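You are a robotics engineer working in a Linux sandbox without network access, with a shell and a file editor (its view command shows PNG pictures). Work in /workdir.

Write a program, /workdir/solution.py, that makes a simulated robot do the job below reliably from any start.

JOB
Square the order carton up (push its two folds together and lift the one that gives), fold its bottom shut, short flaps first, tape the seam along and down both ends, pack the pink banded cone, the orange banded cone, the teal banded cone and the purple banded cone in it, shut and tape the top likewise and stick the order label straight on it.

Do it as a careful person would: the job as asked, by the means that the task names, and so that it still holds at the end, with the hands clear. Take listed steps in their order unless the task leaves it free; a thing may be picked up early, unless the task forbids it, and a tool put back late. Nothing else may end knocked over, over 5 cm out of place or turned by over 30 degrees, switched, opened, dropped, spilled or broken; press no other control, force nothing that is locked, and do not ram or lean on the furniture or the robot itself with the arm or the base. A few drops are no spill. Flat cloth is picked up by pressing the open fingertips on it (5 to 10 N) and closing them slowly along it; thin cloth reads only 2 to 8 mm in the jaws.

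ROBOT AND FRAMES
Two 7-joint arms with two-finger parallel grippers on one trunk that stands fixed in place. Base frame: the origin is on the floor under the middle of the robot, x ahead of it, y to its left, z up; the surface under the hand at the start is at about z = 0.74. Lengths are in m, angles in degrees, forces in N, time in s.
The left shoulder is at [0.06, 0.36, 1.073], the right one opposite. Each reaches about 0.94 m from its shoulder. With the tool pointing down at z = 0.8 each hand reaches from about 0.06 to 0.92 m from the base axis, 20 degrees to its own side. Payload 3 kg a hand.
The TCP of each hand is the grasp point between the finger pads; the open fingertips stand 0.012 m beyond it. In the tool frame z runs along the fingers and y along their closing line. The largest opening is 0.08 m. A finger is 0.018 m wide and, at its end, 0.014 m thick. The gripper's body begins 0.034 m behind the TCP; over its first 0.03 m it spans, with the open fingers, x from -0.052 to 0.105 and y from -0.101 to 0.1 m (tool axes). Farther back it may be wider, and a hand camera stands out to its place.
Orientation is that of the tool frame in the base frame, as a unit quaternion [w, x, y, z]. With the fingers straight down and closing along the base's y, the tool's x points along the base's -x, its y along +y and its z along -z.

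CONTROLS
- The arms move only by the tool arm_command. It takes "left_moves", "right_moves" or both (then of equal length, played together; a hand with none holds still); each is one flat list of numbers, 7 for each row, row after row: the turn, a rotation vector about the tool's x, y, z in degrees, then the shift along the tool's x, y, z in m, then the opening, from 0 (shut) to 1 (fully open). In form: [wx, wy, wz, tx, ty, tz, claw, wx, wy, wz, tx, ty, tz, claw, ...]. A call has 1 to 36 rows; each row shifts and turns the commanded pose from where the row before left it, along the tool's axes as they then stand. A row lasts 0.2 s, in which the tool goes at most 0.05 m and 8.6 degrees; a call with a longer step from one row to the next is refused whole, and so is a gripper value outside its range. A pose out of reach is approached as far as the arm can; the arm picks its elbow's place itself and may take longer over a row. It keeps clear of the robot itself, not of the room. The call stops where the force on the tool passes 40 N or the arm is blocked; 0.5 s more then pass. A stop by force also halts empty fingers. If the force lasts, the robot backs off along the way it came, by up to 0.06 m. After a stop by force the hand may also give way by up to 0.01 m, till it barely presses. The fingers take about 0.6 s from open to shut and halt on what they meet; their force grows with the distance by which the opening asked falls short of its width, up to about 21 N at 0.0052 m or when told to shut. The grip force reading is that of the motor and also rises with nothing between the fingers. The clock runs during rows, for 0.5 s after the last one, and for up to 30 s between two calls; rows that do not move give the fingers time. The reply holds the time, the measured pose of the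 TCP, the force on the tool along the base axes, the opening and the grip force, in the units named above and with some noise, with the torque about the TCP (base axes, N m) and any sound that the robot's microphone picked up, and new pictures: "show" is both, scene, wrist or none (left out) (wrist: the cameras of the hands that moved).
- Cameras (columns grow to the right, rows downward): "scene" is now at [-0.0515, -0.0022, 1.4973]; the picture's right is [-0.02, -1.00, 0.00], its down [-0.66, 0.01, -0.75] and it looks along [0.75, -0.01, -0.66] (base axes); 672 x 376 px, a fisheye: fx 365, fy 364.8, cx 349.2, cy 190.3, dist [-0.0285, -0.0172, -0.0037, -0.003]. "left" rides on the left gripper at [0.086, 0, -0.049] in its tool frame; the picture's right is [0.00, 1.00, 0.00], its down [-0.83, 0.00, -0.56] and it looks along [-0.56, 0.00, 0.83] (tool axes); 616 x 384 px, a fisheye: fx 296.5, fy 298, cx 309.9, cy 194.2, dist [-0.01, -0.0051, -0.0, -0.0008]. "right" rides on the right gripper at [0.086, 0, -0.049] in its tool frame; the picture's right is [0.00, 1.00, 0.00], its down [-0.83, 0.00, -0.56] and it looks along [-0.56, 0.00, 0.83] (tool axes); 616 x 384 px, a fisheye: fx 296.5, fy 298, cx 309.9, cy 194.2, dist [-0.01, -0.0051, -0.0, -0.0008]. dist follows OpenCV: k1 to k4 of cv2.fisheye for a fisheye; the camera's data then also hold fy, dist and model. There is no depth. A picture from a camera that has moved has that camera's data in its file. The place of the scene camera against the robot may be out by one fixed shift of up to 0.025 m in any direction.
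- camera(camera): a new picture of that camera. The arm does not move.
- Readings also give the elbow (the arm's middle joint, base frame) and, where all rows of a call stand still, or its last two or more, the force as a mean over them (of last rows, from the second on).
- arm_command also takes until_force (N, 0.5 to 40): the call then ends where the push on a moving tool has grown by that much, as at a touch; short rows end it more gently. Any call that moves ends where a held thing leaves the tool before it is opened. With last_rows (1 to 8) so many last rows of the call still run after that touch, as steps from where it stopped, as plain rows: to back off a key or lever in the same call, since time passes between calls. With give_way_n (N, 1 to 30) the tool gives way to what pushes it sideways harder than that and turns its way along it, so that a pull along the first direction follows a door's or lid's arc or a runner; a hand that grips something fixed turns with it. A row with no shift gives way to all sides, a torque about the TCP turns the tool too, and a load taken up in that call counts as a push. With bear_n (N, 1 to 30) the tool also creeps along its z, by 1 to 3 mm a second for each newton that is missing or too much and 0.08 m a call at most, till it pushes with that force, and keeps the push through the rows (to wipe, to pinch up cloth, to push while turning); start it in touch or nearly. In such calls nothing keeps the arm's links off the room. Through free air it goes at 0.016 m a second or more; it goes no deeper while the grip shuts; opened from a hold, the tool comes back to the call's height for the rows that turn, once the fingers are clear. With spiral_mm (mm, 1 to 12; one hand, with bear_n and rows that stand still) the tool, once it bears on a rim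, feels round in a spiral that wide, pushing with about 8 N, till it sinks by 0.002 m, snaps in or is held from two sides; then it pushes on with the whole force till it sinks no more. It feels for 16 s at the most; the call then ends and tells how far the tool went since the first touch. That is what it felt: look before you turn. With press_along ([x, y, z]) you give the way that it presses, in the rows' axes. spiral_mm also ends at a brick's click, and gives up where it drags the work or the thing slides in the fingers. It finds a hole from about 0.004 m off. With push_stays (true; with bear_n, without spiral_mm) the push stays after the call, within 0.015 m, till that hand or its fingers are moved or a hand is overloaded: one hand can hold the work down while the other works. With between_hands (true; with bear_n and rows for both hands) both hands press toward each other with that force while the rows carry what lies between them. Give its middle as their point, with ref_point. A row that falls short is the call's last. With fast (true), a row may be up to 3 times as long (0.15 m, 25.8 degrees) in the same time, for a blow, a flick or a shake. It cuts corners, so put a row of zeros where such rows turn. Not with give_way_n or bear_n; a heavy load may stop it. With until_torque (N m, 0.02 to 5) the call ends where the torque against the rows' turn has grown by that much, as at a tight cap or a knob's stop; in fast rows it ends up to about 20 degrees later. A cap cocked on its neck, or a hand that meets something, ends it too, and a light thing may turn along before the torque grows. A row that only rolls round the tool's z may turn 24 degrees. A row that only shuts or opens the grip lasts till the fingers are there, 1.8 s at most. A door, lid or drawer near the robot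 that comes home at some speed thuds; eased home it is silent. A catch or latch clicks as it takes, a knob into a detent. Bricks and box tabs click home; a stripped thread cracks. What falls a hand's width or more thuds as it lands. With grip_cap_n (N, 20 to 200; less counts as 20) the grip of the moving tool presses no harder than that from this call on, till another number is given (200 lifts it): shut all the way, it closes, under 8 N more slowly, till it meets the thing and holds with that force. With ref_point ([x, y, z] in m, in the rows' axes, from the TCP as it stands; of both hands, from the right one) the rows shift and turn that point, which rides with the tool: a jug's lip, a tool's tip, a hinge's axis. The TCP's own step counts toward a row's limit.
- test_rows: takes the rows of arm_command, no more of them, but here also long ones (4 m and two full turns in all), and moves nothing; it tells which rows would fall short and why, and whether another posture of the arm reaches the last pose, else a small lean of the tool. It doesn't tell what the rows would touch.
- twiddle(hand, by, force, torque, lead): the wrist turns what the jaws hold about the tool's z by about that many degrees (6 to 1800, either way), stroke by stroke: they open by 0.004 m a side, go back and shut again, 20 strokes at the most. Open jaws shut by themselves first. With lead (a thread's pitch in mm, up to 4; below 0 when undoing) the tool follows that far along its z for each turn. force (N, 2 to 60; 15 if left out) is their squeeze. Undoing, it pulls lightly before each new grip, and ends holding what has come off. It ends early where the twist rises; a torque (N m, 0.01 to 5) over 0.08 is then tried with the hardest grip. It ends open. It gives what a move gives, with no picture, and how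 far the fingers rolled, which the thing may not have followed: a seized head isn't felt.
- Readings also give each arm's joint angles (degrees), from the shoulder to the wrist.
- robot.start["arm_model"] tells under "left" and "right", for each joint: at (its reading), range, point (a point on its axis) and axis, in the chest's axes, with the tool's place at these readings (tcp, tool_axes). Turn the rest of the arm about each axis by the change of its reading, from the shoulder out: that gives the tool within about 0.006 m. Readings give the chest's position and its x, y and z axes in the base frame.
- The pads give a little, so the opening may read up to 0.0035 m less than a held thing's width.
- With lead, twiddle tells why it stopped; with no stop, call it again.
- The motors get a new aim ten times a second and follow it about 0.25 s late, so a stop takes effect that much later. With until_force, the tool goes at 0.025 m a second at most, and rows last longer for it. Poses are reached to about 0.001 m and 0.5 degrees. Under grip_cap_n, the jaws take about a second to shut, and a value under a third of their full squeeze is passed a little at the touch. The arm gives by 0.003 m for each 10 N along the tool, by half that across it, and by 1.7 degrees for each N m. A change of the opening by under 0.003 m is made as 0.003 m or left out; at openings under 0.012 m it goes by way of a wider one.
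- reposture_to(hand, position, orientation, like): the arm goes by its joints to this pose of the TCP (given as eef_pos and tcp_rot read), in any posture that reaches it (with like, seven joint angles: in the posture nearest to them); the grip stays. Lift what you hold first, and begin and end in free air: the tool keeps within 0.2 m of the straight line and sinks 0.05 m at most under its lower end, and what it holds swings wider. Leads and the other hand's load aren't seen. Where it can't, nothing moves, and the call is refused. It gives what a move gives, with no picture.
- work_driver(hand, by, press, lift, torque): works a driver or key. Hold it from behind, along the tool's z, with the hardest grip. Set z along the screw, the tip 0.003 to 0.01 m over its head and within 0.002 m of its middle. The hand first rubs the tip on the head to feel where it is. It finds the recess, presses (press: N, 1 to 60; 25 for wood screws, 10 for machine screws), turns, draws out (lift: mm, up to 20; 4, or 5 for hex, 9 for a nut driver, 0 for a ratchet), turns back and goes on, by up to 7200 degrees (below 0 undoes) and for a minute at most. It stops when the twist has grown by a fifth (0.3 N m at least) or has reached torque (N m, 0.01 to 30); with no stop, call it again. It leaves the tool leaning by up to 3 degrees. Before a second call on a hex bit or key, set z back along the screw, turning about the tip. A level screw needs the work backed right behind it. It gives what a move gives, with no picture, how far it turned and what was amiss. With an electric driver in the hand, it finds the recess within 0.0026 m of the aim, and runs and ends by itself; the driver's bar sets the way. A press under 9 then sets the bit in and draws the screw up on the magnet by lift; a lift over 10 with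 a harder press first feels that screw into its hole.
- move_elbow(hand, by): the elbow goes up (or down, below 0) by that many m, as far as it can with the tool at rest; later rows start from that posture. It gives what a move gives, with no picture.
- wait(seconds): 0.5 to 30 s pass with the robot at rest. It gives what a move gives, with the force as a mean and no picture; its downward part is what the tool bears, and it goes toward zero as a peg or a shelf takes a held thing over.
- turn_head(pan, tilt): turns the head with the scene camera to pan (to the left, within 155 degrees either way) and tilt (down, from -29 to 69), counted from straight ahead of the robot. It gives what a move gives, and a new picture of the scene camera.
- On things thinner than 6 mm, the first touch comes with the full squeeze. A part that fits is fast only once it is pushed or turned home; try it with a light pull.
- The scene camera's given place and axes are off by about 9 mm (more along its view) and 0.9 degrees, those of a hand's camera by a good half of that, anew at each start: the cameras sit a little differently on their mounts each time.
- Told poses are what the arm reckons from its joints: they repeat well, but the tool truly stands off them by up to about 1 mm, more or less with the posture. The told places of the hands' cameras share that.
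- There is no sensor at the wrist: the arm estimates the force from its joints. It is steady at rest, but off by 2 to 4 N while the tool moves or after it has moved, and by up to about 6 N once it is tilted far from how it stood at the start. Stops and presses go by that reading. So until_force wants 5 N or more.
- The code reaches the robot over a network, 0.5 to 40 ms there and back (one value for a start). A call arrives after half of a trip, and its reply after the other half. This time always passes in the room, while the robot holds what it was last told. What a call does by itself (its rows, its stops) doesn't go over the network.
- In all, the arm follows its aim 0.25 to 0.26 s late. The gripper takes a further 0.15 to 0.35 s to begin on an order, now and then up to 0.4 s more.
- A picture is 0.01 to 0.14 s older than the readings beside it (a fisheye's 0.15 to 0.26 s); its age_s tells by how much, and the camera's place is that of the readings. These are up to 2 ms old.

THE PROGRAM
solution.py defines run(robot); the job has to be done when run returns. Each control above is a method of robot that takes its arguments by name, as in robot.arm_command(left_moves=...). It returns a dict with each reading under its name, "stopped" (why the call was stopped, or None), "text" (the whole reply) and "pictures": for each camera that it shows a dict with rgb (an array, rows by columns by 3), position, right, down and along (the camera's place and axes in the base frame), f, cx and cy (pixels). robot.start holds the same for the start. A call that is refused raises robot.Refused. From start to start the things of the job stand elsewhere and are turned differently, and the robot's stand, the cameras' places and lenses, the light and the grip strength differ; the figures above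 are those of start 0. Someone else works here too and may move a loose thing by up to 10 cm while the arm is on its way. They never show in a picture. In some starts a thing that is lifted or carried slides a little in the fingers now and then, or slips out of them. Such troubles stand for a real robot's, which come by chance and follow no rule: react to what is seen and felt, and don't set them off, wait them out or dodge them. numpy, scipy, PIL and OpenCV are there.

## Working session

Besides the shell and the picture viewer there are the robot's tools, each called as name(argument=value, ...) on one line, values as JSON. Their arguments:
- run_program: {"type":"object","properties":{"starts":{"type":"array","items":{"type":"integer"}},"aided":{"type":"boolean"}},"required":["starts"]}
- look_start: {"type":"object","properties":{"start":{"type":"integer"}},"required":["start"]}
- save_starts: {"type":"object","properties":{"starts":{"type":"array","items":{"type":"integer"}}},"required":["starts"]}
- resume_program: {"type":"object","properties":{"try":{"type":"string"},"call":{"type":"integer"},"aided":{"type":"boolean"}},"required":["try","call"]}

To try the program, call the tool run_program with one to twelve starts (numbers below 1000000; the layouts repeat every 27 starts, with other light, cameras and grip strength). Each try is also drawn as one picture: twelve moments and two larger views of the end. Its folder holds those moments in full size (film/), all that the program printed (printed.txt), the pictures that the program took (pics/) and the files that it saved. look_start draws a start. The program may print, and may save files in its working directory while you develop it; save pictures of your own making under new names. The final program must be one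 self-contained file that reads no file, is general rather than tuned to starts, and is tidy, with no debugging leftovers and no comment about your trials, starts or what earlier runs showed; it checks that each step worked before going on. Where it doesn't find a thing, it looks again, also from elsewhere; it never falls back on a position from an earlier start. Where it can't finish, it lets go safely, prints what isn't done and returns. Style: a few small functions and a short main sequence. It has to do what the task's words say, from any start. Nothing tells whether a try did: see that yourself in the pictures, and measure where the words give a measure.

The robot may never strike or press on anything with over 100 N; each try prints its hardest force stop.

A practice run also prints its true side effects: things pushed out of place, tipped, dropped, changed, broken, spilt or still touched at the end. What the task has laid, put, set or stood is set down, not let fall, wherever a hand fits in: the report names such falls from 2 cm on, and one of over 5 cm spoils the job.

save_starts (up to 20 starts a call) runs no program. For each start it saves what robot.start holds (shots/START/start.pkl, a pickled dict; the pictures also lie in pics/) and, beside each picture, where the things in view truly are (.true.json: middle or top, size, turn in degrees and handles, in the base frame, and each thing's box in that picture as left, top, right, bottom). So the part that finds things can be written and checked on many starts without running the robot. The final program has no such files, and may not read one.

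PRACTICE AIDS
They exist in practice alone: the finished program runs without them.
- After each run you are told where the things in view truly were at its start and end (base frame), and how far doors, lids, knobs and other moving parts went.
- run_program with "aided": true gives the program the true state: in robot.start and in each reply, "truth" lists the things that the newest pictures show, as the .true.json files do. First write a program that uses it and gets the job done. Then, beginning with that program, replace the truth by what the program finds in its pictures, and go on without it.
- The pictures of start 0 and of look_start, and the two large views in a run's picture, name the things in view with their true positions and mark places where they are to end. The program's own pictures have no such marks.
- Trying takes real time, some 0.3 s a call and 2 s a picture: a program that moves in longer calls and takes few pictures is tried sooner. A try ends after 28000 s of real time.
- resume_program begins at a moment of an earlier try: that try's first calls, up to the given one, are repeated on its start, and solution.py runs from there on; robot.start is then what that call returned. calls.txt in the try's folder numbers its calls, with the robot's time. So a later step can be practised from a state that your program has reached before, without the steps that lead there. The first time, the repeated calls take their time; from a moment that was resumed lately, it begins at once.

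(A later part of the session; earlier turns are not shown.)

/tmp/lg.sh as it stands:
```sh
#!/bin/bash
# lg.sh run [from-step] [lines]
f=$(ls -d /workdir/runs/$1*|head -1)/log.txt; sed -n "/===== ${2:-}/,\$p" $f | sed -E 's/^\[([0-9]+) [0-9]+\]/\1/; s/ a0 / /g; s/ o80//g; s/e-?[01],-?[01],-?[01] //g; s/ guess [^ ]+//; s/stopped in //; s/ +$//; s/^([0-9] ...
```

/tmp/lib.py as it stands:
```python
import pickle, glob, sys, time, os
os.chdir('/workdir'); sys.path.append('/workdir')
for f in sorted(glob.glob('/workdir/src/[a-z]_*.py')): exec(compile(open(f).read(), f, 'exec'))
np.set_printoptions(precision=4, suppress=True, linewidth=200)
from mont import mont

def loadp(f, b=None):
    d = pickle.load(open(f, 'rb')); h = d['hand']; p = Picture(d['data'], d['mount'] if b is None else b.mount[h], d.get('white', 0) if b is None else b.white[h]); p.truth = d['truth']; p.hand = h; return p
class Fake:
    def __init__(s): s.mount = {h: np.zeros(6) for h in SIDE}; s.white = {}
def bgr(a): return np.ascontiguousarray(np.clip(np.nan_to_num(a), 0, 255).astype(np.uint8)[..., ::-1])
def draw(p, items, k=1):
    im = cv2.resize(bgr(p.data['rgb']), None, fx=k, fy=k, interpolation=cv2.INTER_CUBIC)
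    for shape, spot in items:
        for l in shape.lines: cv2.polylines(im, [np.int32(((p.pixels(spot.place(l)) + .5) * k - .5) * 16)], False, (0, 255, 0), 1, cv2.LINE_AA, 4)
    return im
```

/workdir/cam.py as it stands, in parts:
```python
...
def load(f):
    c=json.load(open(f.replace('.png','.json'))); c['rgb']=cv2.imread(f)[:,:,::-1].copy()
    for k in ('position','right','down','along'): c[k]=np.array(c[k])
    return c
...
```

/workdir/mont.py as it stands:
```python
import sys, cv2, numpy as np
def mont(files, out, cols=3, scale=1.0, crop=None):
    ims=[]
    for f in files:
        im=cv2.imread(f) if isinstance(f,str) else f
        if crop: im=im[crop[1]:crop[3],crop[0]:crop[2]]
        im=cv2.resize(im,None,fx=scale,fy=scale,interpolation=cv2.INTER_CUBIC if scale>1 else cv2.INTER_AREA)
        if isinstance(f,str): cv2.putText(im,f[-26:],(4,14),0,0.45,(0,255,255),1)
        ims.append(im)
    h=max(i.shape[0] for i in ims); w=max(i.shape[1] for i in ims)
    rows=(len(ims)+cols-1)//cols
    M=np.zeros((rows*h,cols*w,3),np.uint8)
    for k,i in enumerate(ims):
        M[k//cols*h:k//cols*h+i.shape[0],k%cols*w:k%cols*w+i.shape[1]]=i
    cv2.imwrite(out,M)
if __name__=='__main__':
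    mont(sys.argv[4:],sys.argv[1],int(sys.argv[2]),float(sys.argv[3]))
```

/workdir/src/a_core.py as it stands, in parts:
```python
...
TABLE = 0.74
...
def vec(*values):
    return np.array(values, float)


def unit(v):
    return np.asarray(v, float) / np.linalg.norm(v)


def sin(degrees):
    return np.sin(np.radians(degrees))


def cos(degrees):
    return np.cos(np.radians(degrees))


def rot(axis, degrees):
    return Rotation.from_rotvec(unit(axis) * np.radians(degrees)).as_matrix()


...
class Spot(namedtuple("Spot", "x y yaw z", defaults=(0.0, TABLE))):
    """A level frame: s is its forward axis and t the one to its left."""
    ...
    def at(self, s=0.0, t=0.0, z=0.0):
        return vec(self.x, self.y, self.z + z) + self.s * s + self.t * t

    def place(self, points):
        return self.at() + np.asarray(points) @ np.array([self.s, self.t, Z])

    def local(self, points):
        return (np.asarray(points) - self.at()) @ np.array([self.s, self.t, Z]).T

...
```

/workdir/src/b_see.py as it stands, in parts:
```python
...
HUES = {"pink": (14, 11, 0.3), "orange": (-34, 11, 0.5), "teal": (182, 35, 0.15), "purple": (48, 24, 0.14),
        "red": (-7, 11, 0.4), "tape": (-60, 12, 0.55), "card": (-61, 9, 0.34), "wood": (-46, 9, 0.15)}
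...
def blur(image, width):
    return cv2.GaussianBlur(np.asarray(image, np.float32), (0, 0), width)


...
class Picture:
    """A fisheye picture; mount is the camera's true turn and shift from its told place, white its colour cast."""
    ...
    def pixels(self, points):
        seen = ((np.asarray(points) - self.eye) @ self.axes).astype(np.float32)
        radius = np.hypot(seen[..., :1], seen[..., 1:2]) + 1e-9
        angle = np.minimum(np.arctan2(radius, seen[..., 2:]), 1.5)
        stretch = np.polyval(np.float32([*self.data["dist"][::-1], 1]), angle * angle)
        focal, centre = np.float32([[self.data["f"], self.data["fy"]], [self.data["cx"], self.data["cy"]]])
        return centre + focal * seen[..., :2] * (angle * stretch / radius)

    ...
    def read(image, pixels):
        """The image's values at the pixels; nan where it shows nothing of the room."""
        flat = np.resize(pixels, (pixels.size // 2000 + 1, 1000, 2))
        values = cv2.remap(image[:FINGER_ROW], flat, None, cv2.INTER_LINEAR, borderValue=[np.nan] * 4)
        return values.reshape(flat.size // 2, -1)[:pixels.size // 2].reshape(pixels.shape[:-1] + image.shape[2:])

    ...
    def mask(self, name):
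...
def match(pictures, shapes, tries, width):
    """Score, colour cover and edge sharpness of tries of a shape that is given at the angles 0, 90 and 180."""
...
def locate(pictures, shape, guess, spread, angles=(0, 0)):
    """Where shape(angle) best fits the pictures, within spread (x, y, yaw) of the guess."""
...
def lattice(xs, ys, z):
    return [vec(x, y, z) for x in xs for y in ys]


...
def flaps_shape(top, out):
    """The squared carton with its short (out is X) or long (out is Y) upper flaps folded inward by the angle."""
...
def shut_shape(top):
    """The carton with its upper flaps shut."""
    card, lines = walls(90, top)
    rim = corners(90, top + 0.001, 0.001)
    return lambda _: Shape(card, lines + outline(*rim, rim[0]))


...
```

```bash
cd /workdir; /tmp/lg.sh 088_start189 top 90 | cut -c1-165 | grep -v "take_gun\|put_gun"
```

```text
===== top after call 483
  fit flap_angle/look [64, 65] card 481,-18,9.4 a-49 c0.69 s0.59 true 480,-20,9.8 btf=-49 bw=88 ftf=-49 ltf=-21 lw=92 rtf=-27 rw=92
  fit flap_angle/look [66, 67] card 481,-18,8.8 a-25 c0.70 s0.55 true 480,-20,9.8 btf=-49 bw=88 ftf=-49 ltf=-21 lw=92 rtf=-27 rw=92
504 fold_short | l 685,-3,908 F1,0,3 | r 278,-33,907 F-1,0,0
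505 fold_short | l 595,-17,970 F4,-1,1 | r 368,-19,970 F0,-1,0
  fit flap_angle/look [68, 69] card 481,-17,9.4 a94 c0.79 s0.53 true 480,-19,9.7 btf=-49 bw=88 ftf=-49 ltf=85 lw=92 rtf=88 rw=92
518 fold_long | l 457,129,888 F4,-2,1 | r 506,-164,888 F2,-2,0
519 fold_long | l 474,30,878 e1,-1,3 F6,0,10 | r 490,-66,879 e1,1,5 F3,-3,12
520 fold_long | l 474,29,879 e1,-3,7 a1 F4,-6,18 | r 489,-62,885 e1,0,3 F-1,-3,7 o79
521 fold_long | r 530,-16,883 e2,-1,1 F1,-5,3 o79
522 fold_long | r 530,-15,879 e1,0,10 F-6,-6,24
523 fold_long | l 455,137,1000 F3,-3,1
  MOVED flap_angle/look pink banded cone [487.  31. 793.  -0.   8.] [486.  52. 793.  -0.   7.]
  MOVED flap_angle/look orange banded cone [465.  -4. 793.   0.   7.] [465.  17. 793.   0.   7.]
  MOVED flap_angle/look teal banded cone [497. -33. 793.   0.   8.] [501. -12. 793.   0.   8.]
  MOVED flap_angle/look purple banded cone [475. -69. 793.   0.   7.] [480. -47. 793.   0.   7.]
  fit flap_angle/look [70, 71] card 485,3,11.6 a-30 c0.96 s0.37 true 482,3,12.1 bbf=90 btf=90 bw=89 fbf=90 ftf=86 ltf=90 rbf=90 rtf=90 rw=91
AGAIN the seam could not be taped
  fit flap_angle/look [72, 73] card 479,3,11.7 a48 c1.00 s0.53 true 482,3,12.1 btf=49 bw=89 ftf=47 ltf=88 lw=91 rtf=88 rw=91
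546 fold_long | l 466,68,916 F2,0,2 | r 493,-62,915 F2,-1,0
547 fold_long | l 470,51,878 e0,0,3 F3,-2,11 | r 490,-46,878 e1,0,3 F0,-2,8
548 fold_long | l 471,52,879 e2,-1,7 F7,-4,18 | r 489,-42,884 e1,0,2 F1,-2,3 o79
549 fold_long | r 527,6,883 a1 F0,-5,3
550 fold_long | r 528,6,879 e1,-1,10 F-6,-6,24
551 fold_long | l 448,156,1000 F4,0,1
  fit flap_angle/look [74, 75] card 471,4,12.4 a88 c0.94 s0.39 true 483,4,12.7 bbf=90 btf=90 bw=89 fbf=90 ftf=90 lbf=90 ltf=90 lw=91 rtf=90
  slip 0.1 mm 7.1 deg grip 29.1
578 run_tape/roll | l 296,-34,996 F2,-2,-4 o22 T-0.02 O21.9
579 along_wall/roll | l 309,-32,994 e-2,0,-1 a2 F-1,0,-4 o22 T-0.93 O22.0  heard: rip
580 along_wall/roll | l 309,-32,1014 a2 F-2,-2,-6 o22 T-0.89 O22.2
581 along_wall/roll | l 309,-31,1014 e-2,0,-1 a2 F-2,-2,-4 o23 T-0.92 O22.6
582 along_wall/roll | l 308,-32,1014 e-2,0,-1 a2 F-1,-3,-5 o23 T-1.02 O23.2
583 along_wall/roll | l 309,-32,1034 a2 F-3,-2,-6 o24 T-1.05 O23.6  heard: rip
584 onto_top/roll | l 314,-30,1064 F1,1,-3 o22 T-0.20 O21.9  heard: rip
585 onto_top/roll | l 332,-27,1063 F2,-1,-5 o22 T0.01 O21.9
586 onto_top/press | l 331,-27,1061 F2,0,-4 o22
587 onto_top/press | l 332,-27,1059 F3,-1,-3 o22
588 onto_top/press | l 332,-27,1058 F3,-2,-3 o22
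589 onto_top/press | l 331,-27,1054 F3,-2,-4 o22
590 onto_top/press | l 331,-27,1052 F1,-2,-3 o22
591 onto_top/press | l 331,-27,1051 a1 F0,-2,0 o22
592 onto_top/press | l 331,-27,1051 e0,-1,2 F-1,-3,3 o22
593 run_tape/roll | l 378,-17,1055 e-2,-1,2 a2 F-3,-3,2 o24 T-1.18 O23.8
594 run_tape | r 485,-60,899 F1,-1,0
595 run_tape | r 486,-60,880 e1,0,11 F2,-2,0 STOP row 4 (right hand): the force on the tool passed its limit
596 run_tape/roll | l 618,35,1044 e0,-1,-3 a2 F0,1,0 o23 T-0.48 O23.2
597 run_tape/roll | l 730,58,968 e-1,-2,-4 a3 F1,-3,4 o22 T-1.17 O22.4
598 along_wall/roll | l 722,57,966 e-1,-2,-5 a1 F2,-1,-5 o22 T0.17 O21.9  heard: snap
599 along_wall/roll | l 722,57,966 e-1,-2,-5 a1 F2,-2,-4 o22 T0.06 O21.9
600 along_wall/roll | l 722,57,966 e-1,-2,-5 a1 F2,-2,-3 o22 T0.13 O21.9
601 along_wall/roll | l 722,55,960 e0,-4,8 a2 F1,-4,22 o22 T0.37 O21.9
602 along_wall/roll | l 724,55,960 e1,-4,8 a2 F4,-3,23 o22 T0.59 O21.9
603 along_wall/roll | l 725,56,961 e2,-3,9 a2 F6,-2,24 o22 T0.87 O21.9
604 along_wall/roll | l 727,54,960 e4,-4,27 a4 F3,-2,1 o22 T0.21 O21.9 !q6,41,6,94,95,73,-64 STOP row 4 (left hand): the force on the tool passed its limit a
  MOVED gun_slip/gun_slip pink banded cone [487.  54. 793.  -0.   7.] [713. 106. 793.  -0.   7.]
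  MOVED gun_slip/gun_slip orange banded cone [466.  19. 793.   0.   7.] [692.  71. 793.   0.   7.]
  MOVED gun_slip/gun_slip teal banded cone [502. -10. 793.   0.   8.] [729.  43. 793.   0.   8.]
  MOVED gun_slip/gun_slip purple banded cone [482. -45. 792.   0.   7.] [709.   7. 793.   0.   7.]
  slip 4.3 mm 8.3 deg grip 28.1
  fit seal/look [79, 80] card 601,-6,50.9 a90 c0.50 s0.19 true 710,56,13.9 btf=90 ftf=90 ltf=90 lw=91
  fit seal/look [79, 80, 81, 82] card 586,-61,48.6 a90 c0.51 s0.20 true 710,56,13.9 btf=90 ftf=90 ltf=90 lw=91 rtf=90
  fit seal/look [79, 80, 81, 82, 83, 84] card 601,37,5.6 a90 c0.51 s0.22 true 710,56,13.9 btf=90 ftf=90 ltf=90 lw=91 rtf=90
: fn(room)
         ~~^^^^^^
  File "solution.py", line 1478, in <lambda>
    ("shut and tape the top", lambda room: seal(room, UPRIGHT)),
                                           ~~~~^^^^^^^^^^^^^^^
  File "solution.py", line 1367, in seal
    room.look("carton", shut_shape(top))
    ~~~~~~~~~^^^^^^^^^^^^^^^^^^^^^^^^^^^
  File "solution.py", line 673, in look
    raise Failed("the " + name + " is not to be seen as it should be")
<run_path>.Failed: the carton is not to be seen as it should be
```

```bash
cd /workdir; grep -n "fold_short\|swing\|REFUSED" runs/088_start191/log.txt | sed -n 3,9p | cut -c1-200; /tmp/lg.sh 088_start191 top 5 | cut -c1-200; /tmp/lg.sh 088_start197 top 14 | cut -c1-200
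```

```text
88:[134 244] stand_up/swing_up | r 540,54,1008 e1,0,1 a0 F3,2,-1 o3 
89:[135 247] stand_up/swing_up | r 580,28,1017 e0,0,0 a0 F1,2,-1 o3 
90:[136 248] stand_up/swing_up | r 581,27,1003 e1,-1,13 a0 F2,1,-2 o3 STOP stopped in row 1 (right hand): the force on the tool changed by as muc
91:[137 249] stand_up/swing_up | r 581,27,1003 e0,1,0 a0 F2,0,0 o40 
92:[138 250] stand_up/swing_up | r 581,28,1064 e-1,2,1 a0 F2,0,0 o40 
106:[178 314] begin_bottom/fold_short | l 737,123,999 e-1,0,0 a0 F2,1,0 o80 | r 416,-22,999 e0,0,0 a0 F2,1,2 o80 
107:[179 319] begin_bottom/fold_short | l 682,92,1044 e0,0,0 a0 F1,0,-1 o80 | r 471,10,1043 e-1,0,-1 a0 F2,1,-1 o80 
===== top after call 496
  fit flap_angle/look [66, 67] card 460,-27,9.9 a-48 c0.68 s0.56 true 458,-27,11.0 btf=-48 bw=88 ftf=-49 ltf=-23 lw=92 rtf=-26 rw=92
  fit flap_angle/look [68, 69] card 436,-17,-23.1 a75 c0.97 s0.33 true 458,-27,11.0 btf=-48 bw=88 ftf=-49 ltf=-23 lw=92 rtf=-26 rw=92
  SHORT fold_short/fly left h row 10 (row 10: joint 1 at its end (1 is at the shoulder); short by 0.006 m and 0.0 degrees)
  SHORT fold_short/fly left h row 1 (row 1: joint 1 at its end (1 is at the shoulder); short by 0.006 m and 0.0 degrees)
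===== top after call 454
  fit flap_angle/look [60, 61] card 515,61,52.3 a107 c0.77 s0.35 true 555,53,12.8 btf=-48 bw=88 ftf=-49 ltf=-24 lw=92 rtf=-25 rw=92
  SHORT seal/fold_long left h row 3 (row 3: joint 5 at its end (1 is at the shoulder); short by 0.004 m and 0.0 degrees)
  SHORT seal/fold_long left h row 1 (row 1: joint 5 at its end (1 is at the shoulder); short by 0.013 m and 0.0 degrees)
468 fold_long | l 464,100,904 e-16,13,22 a1 F-1,0,5 !q-52,-48,98,155,163,48,-121 | r 568,20,903 e19,-14,21 a1 F5,-6,3 !q14,48,12,82,43,90,-134
468 fold_long | l 464,100,904 e-16,13,22 a1 F-1,0,5 !q-52,-48,98,155,163,48,-121 | r 568,20,903 e19,-14,21 a1 F5,-6,3 !q14,48,12,82,43,90,-134
  SHORT seal/fold_long left h row 1 (row 1: joint 5 at its end (1 is at the shoulder); short by 0.018 m and 0.0 degrees)
  SHORT seal/fold_long left h row 1 (row 1: joint 5 at its end (1 is at the shoulder); short by 0.014 m and 1.0 degrees)
470 fold_long | l 467,100,900 e-8,9,26 a1 F-1,0,5 !q-54,-45,99,154,163,48,-124 | r 570,18,896 e16,-12,21 a1 F5,-4,3 !q13,48,12,81,43,90,-134
470 fold_long | l 467,100,900 e-8,9,26 a1 F-1,0,5 !q-54,-45,99,154,163,48,-124 | r 570,18,896 e16,-12,21 a1 F5,-4,3 !q13,48,12,81,43,90,-134
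471 fold_long | l 475,92,875 e0,0,3 a1 F2,0,13 | r 564,23,902 e14,-10,21 F2,-1,-4 !q28,33,3,98,29,65,-128
472 fold_long | r 566,84,905 e18,-11,23 a3 F12,0,0 !q30,45,7,76,18,80,-135
473 fold_long | r 569,79,899 e21,-16,30 a3 F9,-11,16 !q31,46,6,75,16,80,-135
474 fold_long | l 390,156,999 a1 F2,-3,-1
```

```bash
cd /workdir; cat /tmp/show.py; cat /tmp/fa.py; K=1 python3 /tmp/show.py 088_start189 71 75
```

```text
# usage: show.py run fitnumber [scale]  -> v/a.png
exec(open('/tmp/lib.py').read())
run=glob.glob('runs/%s*'%sys.argv[1])[0]; k=float(os.environ.get('K',1.3)); ims=[]
for n in sys.argv[2:]:
    f='%s/f%03d.pkl'%(run,int(n)); F=pickle.load(open(f,'rb')) if os.path.exists(f) else dict(pics=[int(n)],lines=[])
    for m in F['pics'][-2:]:
        p=loadp(glob.glob('%s/p%03d_*'%(run,m))[0]); im=cv2.resize(bgr(p.data['rgb']),None,fx=k,fy=k,interpolation=cv2.INTER_CUBIC)
        for l in F['lines']: cv2.polylines(im,[np.int32(((p.pixels(l)+.5)*k-.5)*16)],False,(0,255,0),1,cv2.LINE_AA,4)
        ims.append(im[:int(320*k)])
if len(ims)%2 and len(ims)>1: ims.append(0*ims[0])
cv2.imwrite('v/a.png',np.vstack([np.hstack(ims[i:i+2]) for i in range(0,len(ims),2)]))
exec(open('/tmp/lib.py').read())
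C=[]
for f in sorted(glob.glob('runs/0[5-9]*/f[0-9]*.pkl')):
    F=pickle.load(open(f,'rb'))
    if F.get('shape',('',))[0]!='flaps_shape': continue
    d=os.path.dirname(f); ps=[glob.glob('%s/p%03d_*'%(d,n)) for n in F['pics']]
    if not all(ps): continue
    T={}
    for p in ps: T.update(pickle.load(open(p[0],'rb'))['truth'])
    top,out=F['shape'][1]['top'],F['shape'][1]['out']
    A={''.join(x[0] for x in n[13:].split()):t['now'] for n,t in T.items() if 'now' in t and 'flap' in n}
    keys=[k+('b' if top>.15 else 't')+'f' for k in ('lr' if out[0] else 'fb')]
    tr=[A[k] for k in keys if k in A]
    if tr: C.append((f,[p[0] for p in ps],F,top,out,tr,A))
pickle.dump(C,open('/tmp/fa.pkl','wb')); print(len(C))
for f,ps,F,top,out,tr,A in C:
    if abs(F['fit'][1]-np.mean(tr))>7: print(f[5:],top,out,'%.0f'%F['fit'][1],np.round(tr),len(ps))
import collections
print(collections.Counter((top,int(out[0]),int(round(np.mean(tr)/20)*20)) for f,ps,F,top,out,tr,A in C))
```

View /workdir/v/a.png

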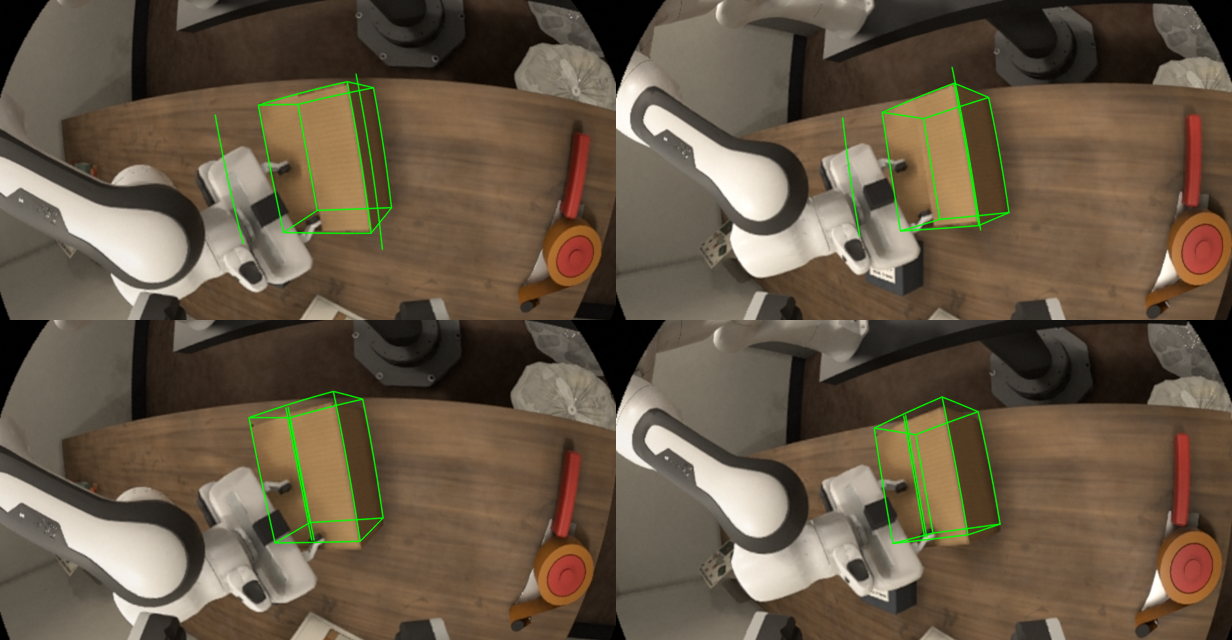

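```bash
cd /workdir; cat > /tmp/ca.py <<'E'
# builds /tmp/ca.pkl: all carton fits (flaps, shut) with truth
exec(open('/tmp/lib.py').read())
def truth(T):
    P = {k: np.array(t['centre']) for k in ('left','right','front','back') for n,t in T.items() if n=='order carton %s wall'%k}
    if 'order carton' in T: P['front']=np.array(T['order carton']['centre'])
    for n,t in T.items():
        if 'flap' in n: P.setdefault(n.split()[2],np.array(t['pivot']))
    A=[unit(t['axis']) for n,t in T.items() if 'flap' in n and n.split()[2] in('front','back')]
    C=[(P[a]+P[b])/2 for a,b in(('left','right'),('front','back')) if a in P and b in P]
    if C and A: return vec(*C[-1][:2],(np.degrees(np.arctan2(A[0][1],A[0][0]))+60)%180-60)
C=[]
for f in sorted(glob.glob('runs/0[7-9]*/f[0-9]*.pkl')+glob.glob('runs/1*/f[0-9]*.pkl')):
    F=pickle.load(open(f,'rb')); kind=F.get('shape',('',))[0]
    if kind not in('flaps_shape','shut_shape'): continue
    d=os.path.dirname(f); ps=[glob.glob('%s/p%03d_*'%(d,n)) for n in F['pics']]
    if not all(ps) or len(ps)>2: continue
    T={}
    for p in ps: T.update(pickle.load(open(p[0],'rb'))['truth'])
    tr=truth(T)
    if tr is None or np.hypot(*(tr[:2]-F['guess'][:2]))>F['spread'][0]: continue
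    A={''.join(x[0] for x in n[13:].split()):t['now'] for n,t in T.items() if 'now' in t}
    top=F['shape'][1].get('top'); out=F['shape'][1].get('out')
    if top is None: top=round(max(l[:,2].max() for l in F['lines'])-.741,3)
    ang=None
    if out is not None:
        a=[A[k] for k in [k+('b' if top>.15 else 't')+'f' for k in ('lr' if out[0] else 'fb')] if k in A]
        if not a or np.ptp(a)>12: continue
        ang=np.mean(a)
    C.append(dict(f=f[5:-4],ps=[p[0] for p in ps],F=F,top=top,out=out,tr=tr,ang=ang,A=A))
pickle.dump(C,open('/tmp/ca.pkl','wb')); print(len(C))
import collections
K=collections.defaultdict(list)
for c in C:
    s=Spot(*c['tr']); e=s.local(vec(*c['F']['fit'][0][:2],TABLE))*1000
    c['k']=(c['top'],'shut' if c['out'] is None else 'short' if c['out'][0] else 'long','pin' if c['F']['spread'][0]<.05 else '', 0 if c['ang'] is None else int(round(c['ang']/45)*45))
    K[c['k']].append([e[0],e[1],c['F']['fit'][0][2]-c['tr'][2],0 if c['ang'] is None else c['F']['fit'][1]-c['ang'],c['F']['fit'][3]])
pickle.dump(C,open('/tmp/ca.pkl','wb'))
for k,v in sorted(K.items()):
    v=np.array(v); print(k,len(v),'med',np.round(np.median(v,0),2),'90%',np.round(np.percentile(np.abs(v[:,:4]),90,0),1),'max',np.round(np.abs(v[:,:4]).max(0)))
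E
python3 /tmp/ca.py; python3 - <<'E'
exec(open('/tmp/lib.py').read())
ims=[]
for r,n in (('088_start189',75),('088_start191',68),('088_start197',61)):
    p=loadp(glob.glob('runs/%s/p%03d_*'%(r,n))[0]); ims.append(np.hstack([bgr(p.data['rgb']),bgr(np.dstack([p.mask('card')*255,p.mask('wood')*120,p.mask('tape')*255]))])[:292])
cv2.imwrite('v/a.png',np.vstack(ims))
E
```

```text
549
(0.123, 'long', '', -45) 53 med [ 0.52  0.22 -0.68 -0.03  0.55] 90% [2.5 1.9 1.3 1.5] max [ 38.  17.  40. 155.]
(0.123, 'long', '', 0) 41 med [ 0.07 -0.01 -0.61  0.16  0.45] 90% [ 4.4  2.2  1.6 10.6] max [18.  4.  2. 85.]
(0.123, 'long', '', 45) 1 med [-2.55  0.99 -0.39  0.03  0.53] 90% [2.6 1.  0.4 0. ] max [3. 1. 0. 0.]
(0.123, 'long', 'pin', 90) 24 med [-0.38  0.64 -0.49 -2.26  0.47] 90% [2.4 2.5 0.8 3.4] max [ 12.   3.   1. 118.]
(0.123, 'short', '', -45) 28 med [ 0.21  0.31 -1.4  -0.85  0.53] 90% [ 18.6   8.7  30.4 100.1] max [ 19.  13.  34. 107.]
(0.123, 'short', '', 45) 3 med [-2.97 -0.27 -0.48  1.63  0.57] 90% [3.1 0.6 0.5 1.8] max [3. 1. 1. 2.]
(0.123, 'short', '', 90) 23 med [-0.01  1.66 -1.68  1.48  0.53] 90% [0.9 3.9 2.7 3.3] max [1. 5. 3. 7.]
(np.float64(0.123), 'shut', '', 0) 59 med [-1.24  0.36 -0.68  0.    0.48] 90% [2.2 1.6 1.2 0. ] max [3. 2. 2. 0.]
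(0.197, 'long', '', 0) 98 med [ 0.65 -1.05 -0.43  0.43  0.39] 90% [3.  3.8 1.3 1.4] max [14. 11. 12. 26.]
(0.197, 'long', '', 90) 3 med [ -2.52   0.97   0.43 -19.09   0.4 ] 90% [ 2.8  2.1  0.5 95.5] max [  3.   2.   1. 115.]
(0.197, 'long', 'pin', 90) 34 med [-2.17 -0.71 -0.16 -0.74  0.42] 90% [4.1 1.9 0.8 2. ] max [14.  3.  2. 18.]
(0.197, 'short', '', 0) 33 med [ 0.67 -0.11  0.08 -0.02  0.41] 90% [1.6 2.7 1.1 1.4] max [2. 3. 2. 2.]
(0.197, 'short', '', 90) 72 med [ 0.06  1.22 -1.92 -1.6   0.41] 90% [1.5 3.8 3.3 4.7] max [  2.  11.   5. 104.]
(np.float64(0.197), 'shut', '', 0) 77 med [-1.75 -0.21 -0.03  0.    0.45] 90% [3.3 1.6 0.8 0. ] max [4. 2. 1. 0.]
```

View /workdir/v/a.png

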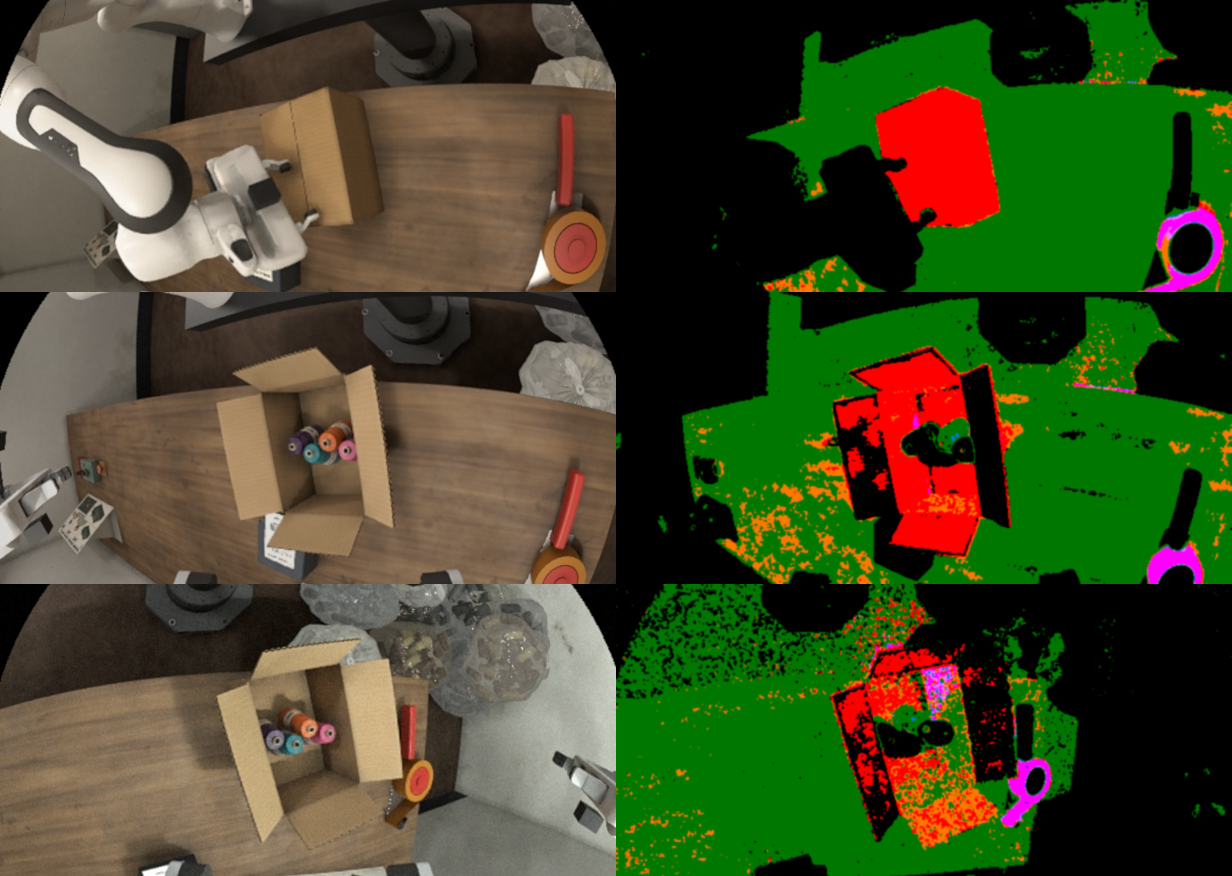

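```bash
cd /workdir; cat > /tmp/cb.py <<'E'
exec(open('/tmp/lib.py').read())
C=pickle.load(open('/tmp/ca.pkl','rb'))
def hd(p,P):
    c=p.read(blur(p.colour,.8),p.pixels(P)); r,g,b=c.T; return np.degrees(np.arctan2(b-g,r-g)),np.hypot(b-g,r-g)
S=[];W=[];O=[]
for c in C:
    if c['k'][1:]==('long','',-45) or c['k'][:2]==(.123,'shut'):
        s=Spot(*c['tr'])
        for f in c['ps']:
            p=loadp(f)
            if c['k'][1]=='long':
                a=c['ang']
                for side in(1,-1):
                    n=vec(0,-side*cos(a),-sin(a)); P=s.place([vec(x,side*(.077-r*sin(a)),.123+r*cos(a)) for x in np.linspace(-.08,.08,9) for r in(.025,.04,.055)])
                    if unit(p.eye-P.mean(0))@(rot(Z,s.yaw)@n)>.3: h,d=hd(p,P); S.append([np.nanmedian(h),np.nanmedian(d),np.nanstd(h)])
            else:
                h,d=hd(p,s.place(lattice(np.linspace(-.08,.08,9),(-.06,-.045,.045,.06),.125))); O.append([np.nanmedian(h),np.nanmedian(d),np.nanstd(h)])
            h,d=hd(p,s.place(lattice(np.linspace(-.03,.1,9),(-.3,-.25,.2),0))); W.append([np.nanmedian(h),np.nanmedian(d),np.nanstd(h)])
for n,v in(('inner',S),('outer',O),('wood',W)): print(n,len(v),np.round(np.nanpercentile(v,[1,10,50,90,99],0).T,2))
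for c in C:
    F=c['F']; e=np.hypot(*(vec(*F['fit'][0][:2])-c['tr'][:2])); da=0 if c['ang'] is None else F['fit'][1]-c['ang']
    if (e>.008 or abs(da)>12) and c['f']>'082':
        ps=[loadp(f) for f in c['ps']]; sh=flaps_shape(c['top'],c['out']); shapes=[sh(a) for a in(0,90,180)]
        loc=locate(ps,sh,c['tr'],(.005,.005,2),(c['ang']-5,c['ang']+5))
        sc=match(ps,shapes,np.array([[*F['fit'][0][:3],F['fit'][1]],[*loc.spot[:3],loc.angle]]),1)
        print(c['f'],c['k'],'e%.0f da%.0f'%(e*1000,da),'found/true score',np.round(sc[0],2),'cover',np.round(sc[1],2),'sharp',np.round(sc[2],2))
E
python3 /tmp/cb.py 2>&1 | grep -v Warn
```

```text
inner 212 [[-63.04 -61.12 -59.22 -57.85 -56.52]
 [  0.31   0.33   0.34   0.36   0.37]
 [  0.36   0.47   0.65   1.05   1.41]]
outer 118 [[-62.41 -60.89 -59.39 -58.03 -57.62]
 [  0.36   0.38   0.39   0.41   0.41]
 [  0.27   0.37   0.54   0.88   1.19]]
wood 224 [[-61.58 -59.71 -50.24 -48.48 -47.49]
 [  0.27   0.3    0.32   0.35   0.36]
 [  1.05   1.38   4.24   5.62  64.5 ]]
082_start120/f041 (0.197, 'short', '', 90) e2 da-86 found/true score [0.99 1.15] cover [0.99 0.99] sharp [0.36 0.39]
082_start120/f043 (0.197, 'short', '', 90) e3 da-101 found/true score [0.97 1.14] cover [1. 1.] sharp [0.35 0.39]
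082_start120/f045 (0.197, 'short', '', 90) e3 da-104 found/true score [1.02 1.16] cover [1. 1.] sharp [0.36 0.4 ]
083_start145/f032 (0.197, 'long', '', 0) e18 da26 found/true score [0.63 0.32] cover [0.89 0.91] sharp [0.28 0.2 ]
083_start153/f063 (0.123, 'long', '', 0) e18 da-11 found/true score [0.69 0.57] cover [0.94 0.97] sharp [0.29 0.25]
083_start158/f034 (0.197, 'short', '', 90) e11 da2 found/true score [1.22 1.26] cover [0.97 0.96] sharp [0.42 0.43]
088_start189/f071 (0.123, 'long', 'pin', 90) e3 da-118 found/true score [1.03 0.99] cover [0.96 0.96] sharp [0.37 0.36]
088_start189/f075 (0.123, 'long', 'pin', 90) e12 da-3 found/true score [1.11 1.18] cover [0.94 0.84] sharp [0.39 0.42]
088_start191/f069 (0.123, 'short', '', -45) e23 da100 found/true score [0.87 1.56] cover [0.97 0.67] sharp [0.33 0.54]
088_start191/f071 (0.123, 'short', '', -45) e21 da103 found/true score [0.91 1.57] cover [0.92 0.68] sharp [0.34 0.54]
088_start191/f073 (0.123, 'short', '', -45) e21 da101 found/true score [0.88 1.6 ] cover [0.98 0.7 ] sharp [0.33 0.54]
088_start191/f075 (0.123, 'short', '', -45) e20 da107 found/true score [0.8  1.53] cover [0.92 0.68] sharp [0.32 0.53]
088_start197/f061 (0.123, 'long', '', -45) e41 da155 found/true score [0.86 1.65] cover [0.77 0.68] sharp [0.35 0.56]
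```

```bash
cd /workdir; cat > /tmp/cc.py <<'E'
import os; os.environ['OMP_NUM_THREADS']=os.environ['OPENBLAS_NUM_THREADS']='1'
exec(open('/tmp/lib.py').read()); cv2.setNumThreads(1)
import multiprocessing, collections
C=[c for c in pickle.load(open('/tmp/ca.pkl','rb')) if c['f']>os.environ.get('FROM','082') and c['f'][:17] not in('083_start145/f032','083_start153/f063')]
V=sys.argv[1]
if 'm' in V: HUES['card']=(-62,7.5,.27)
if 'c' in V:
    def contrast(self, lines, width):
        if width not in self.layers:
            self.layers[width] = [slope * width for slope in np.gradient(blur(np.dstack([self.colour,float(os.environ.get('WC',.4))*self.mask('card')]), width), axis=(1, 0))]
        return _con(self,lines,width)
    _con=Picture.contrast; Picture.contrast=contrast
if 'd' in V:
    _loc=locate
    def locate(ps,sh,guess,spread,angles):
        fits=[_loc(ps,sh,guess,s,angles) for s in (spread,np.minimum(spread,(.015,.015,5)))]
        sc=match(ps,[sh(a) for a in(0,90,180)],np.array([[*f.spot[:3],f.angle] for f in fits]),1)[0]
        return fits[np.argmax(sc)]
def one(c):
    F=c['F']; ps=[loadp(f) for f in c['ps']]; sh=shut_shape(c['top']) if c['out'] is None else flaps_shape(c['top'],c['out']); t=time.time()
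    f=locate(ps,sh,F['guess'],F['spread'],(35,100) if c['k'][2] else F['angles']); e=Spot(*c['tr']).local(f.spot.at())*1000
    return [e[0],e[1],f.spot.yaw-c['tr'][2],0 if c['ang'] is None else f.angle-c['ang'],f.sharpness,f.cover,time.time()-t]
if os.environ.get('ONLY'): C=[c for c in C if eval(os.environ['ONLY'])]
with multiprocessing.Pool(2) as P: R=P.map(one,C,4)
K=collections.defaultdict(list)
for c,r in zip(C,R):
    K[c['k']].append(r)
    if np.hypot(*r[:2])>7 or abs(r[3])>9: print('  BAD',c['f'],*c['k'],np.round(r,2))
for k,v in sorted(K.items()):
    v=np.array(v); print(*k,'n',len(v),'med',np.round(np.median(v[:,:4],0),1),'max',np.round(np.abs(v[:,:4]).max(0),1),'sharp %.2f %.2f cover %.2f t %.1f'%(v[:,4].min(),np.median(v[:,4]),v[:,5].min(),v[:,6].mean()))
E
time python3 /tmp/cc.py md 2>&1 | grep -v Warn
```

```text
  BAD 082_start120/f043 0.197 short  90 [-3.62  3.07 -1.2  -9.85  0.4   0.98  0.45]
  BAD 082_start120/f045 0.197 short  90 [-2.97  2.23 -1.88 -9.32  0.41  0.99  0.45]
  BAD 082_start120/f047 0.197 short  90 [-2.76  2.92 -1.73 -9.37  0.42  0.97  0.45]
  BAD 083_start158/f034 0.197 short  90 [ -0.01 -12.25  -2.07   1.29   0.42   1.     0.48]
  BAD 088_start189/f071 0.123 long pin 90 [  2.4    1.88   0.52 -45.24   0.36   0.96   0.43]
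  BAD 088_start189/f075 0.123 long pin 90 [-12.17   3.06  -0.27  -2.9    0.39   0.95   0.46]
  BAD 088_start198/f033 0.197 short  90 [-0.03 -7.9  -2.77 -3.03  0.36  0.85  0.44]
0.123 long  -45 n 43 med [ 0.2 -0.1 -0.5 -0.1] max [3.3 2.4 1.3 1.9] sharp 0.51 0.56 cover 0.68 t 0.4
0.123 long  0 n 33 med [-0.1  0.1 -0.5  0.1] max [5.1 3.1 1.6 2.5] sharp 0.39 0.45 cover 0.63 t 0.4
0.123 long  45 n 1 med [-2.6  0.9 -0.5  0.1] max [2.6 0.9 0.5 0.1] sharp 0.53 0.53 cover 1.00 t 0.5
0.123 long pin 90 n 19 med [ 0.3  0.6 -0.3 -2.1] max [12.2  3.1  1.2 45.2] sharp 0.36 0.46 cover 0.79 t 0.4
0.123 short  -45 n 23 med [ 0.7 -0.3 -1.4 -1. ] max [1.8 2.9 2.2 1.7] sharp 0.51 0.54 cover 0.65 t 0.4
0.123 short  45 n 3 med [-2.9 -0.1 -0.5  1.7] max [3.  0.6 0.7 1.8] sharp 0.57 0.57 cover 0.78 t 0.4
0.123 short  90 n 18 med [-0.1  2.7 -2.3  1.9] max [1.4 4.8 3.2 7.5] sharp 0.52 0.53 cover 0.99 t 0.4
0.123 shut  0 n 44 med [-1.2 -0.1 -0.8  0. ] max [2.8 2.3 1.3 0. ] sharp 0.44 0.48 cover 0.74 t 0.4
0.197 long  0 n 79 med [ 0.7 -1.3 -0.2  0.4] max [5.3 4.9 1.8 2.1] sharp 0.35 0.40 cover 0.62 t 0.5
0.197 long pin 90 n 26 med [-2.  -0.7 -0.2 -0.7] max [5.5 2.8 1.6 1.9] sharp 0.37 0.42 cover 0.86 t 0.5
0.197 short  0 n 27 med [ 0.8 -1.   0.2 -0.3] max [2.8 5.1 2.  2. ] sharp 0.35 0.42 cover 0.51 t 0.4
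0.197 short  90 n 56 med [ 0.   1.3 -2.4 -1.2] max [ 3.6 12.3  5.   9.9] sharp 0.36 0.42 cover 0.62 t 0.5
0.197 shut  0 n 68 med [-1.5 -0.2  0.   0. ] max [4.1 2.1 1.1 0. ] sharp 0.41 0.45 cover 0.77 t 0.4
real	1m37.726s
user	3m8.095s
sys	0m4.760s
```

```bash
cd /workdir; time python3 /tmp/cc.py mdc 2>&1 | grep -v Warn
```

```text
  BAD 082_start120/f045 0.197 short  90 [-2.97  2.69 -1.48 -9.45  0.43  0.98  0.45]
  BAD 088_start189/f071 0.123 long pin 90 [  2.42   1.88   0.42 -45.32   0.39   0.96   0.42]
  BAD 088_start189/f075 0.123 long pin 90 [-11.76   3.13  -0.25  -2.88   0.41   0.95   0.41]
0.123 long  -45 n 43 med [ 0.3 -0.1 -0.5 -0.2] max [3.3 2.3 1.4 1.7] sharp 0.52 0.57 cover 0.67 t 0.4
0.123 long  0 n 33 med [-0.2 -0.1 -0.5  0.1] max [6.5 3.  1.5 1.6] sharp 0.43 0.48 cover 0.63 t 0.4
0.123 long  45 n 1 med [-2.1  1.  -0.4  0.2] max [2.1 1.  0.4 0.2] sharp 0.55 0.55 cover 1.00 t 0.4
0.123 long pin 90 n 19 med [ 0.3  0.6 -0.3 -2. ] max [11.8  3.1  3.2 45.3] sharp 0.39 0.47 cover 0.82 t 0.4
0.123 short  -45 n 23 med [ 0.6  0.  -1.4 -1. ] max [2.1 3.1 2.3 1.8] sharp 0.53 0.55 cover 0.65 t 0.4
0.123 short  45 n 3 med [-3.1  0.3 -0.5  1.6] max [3.2 0.4 0.6 1.8] sharp 0.58 0.58 cover 0.78 t 0.4
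0.123 short  90 n 18 med [ 0.   2.6 -2.2  1.9] max [1.3 4.8 3.1 7.7] sharp 0.53 0.54 cover 0.99 t 0.4
0.123 shut  0 n 44 med [-1.2 -0.1 -0.7  0. ] max [2.7 2.2 1.2 0. ] sharp 0.47 0.51 cover 0.74 t 0.4
0.197 long  0 n 79 med [ 0.7 -1.3 -0.3  0.2] max [5.1 5.  2.1 1.7] sharp 0.39 0.42 cover 0.67 t 0.5
0.197 long pin 90 n 26 med [-2.1 -0.8 -0.1 -0.5] max [5.  2.6 1.3 1.7] sharp 0.39 0.44 cover 0.86 t 0.5
0.197 short  0 n 27 med [ 0.7 -1.4  0.2 -0.8] max [1.4 3.6 2.4 2. ] sharp 0.39 0.45 cover 0.52 t 0.4
0.197 short  90 n 56 med [ 0.   1.2 -2.3 -1.4] max [3.4 6.2 3.5 9.4] sharp 0.39 0.44 cover 0.60 t 0.4
0.197 shut  0 n 68 med [-1.4 -0.2  0.2  0. ] max [3.8 2.  1.3 0. ] sharp 0.44 0.47 cover 0.76 t 0.4
real	1m34.172s
user	3m0.418s
sys	0m5.829s
```

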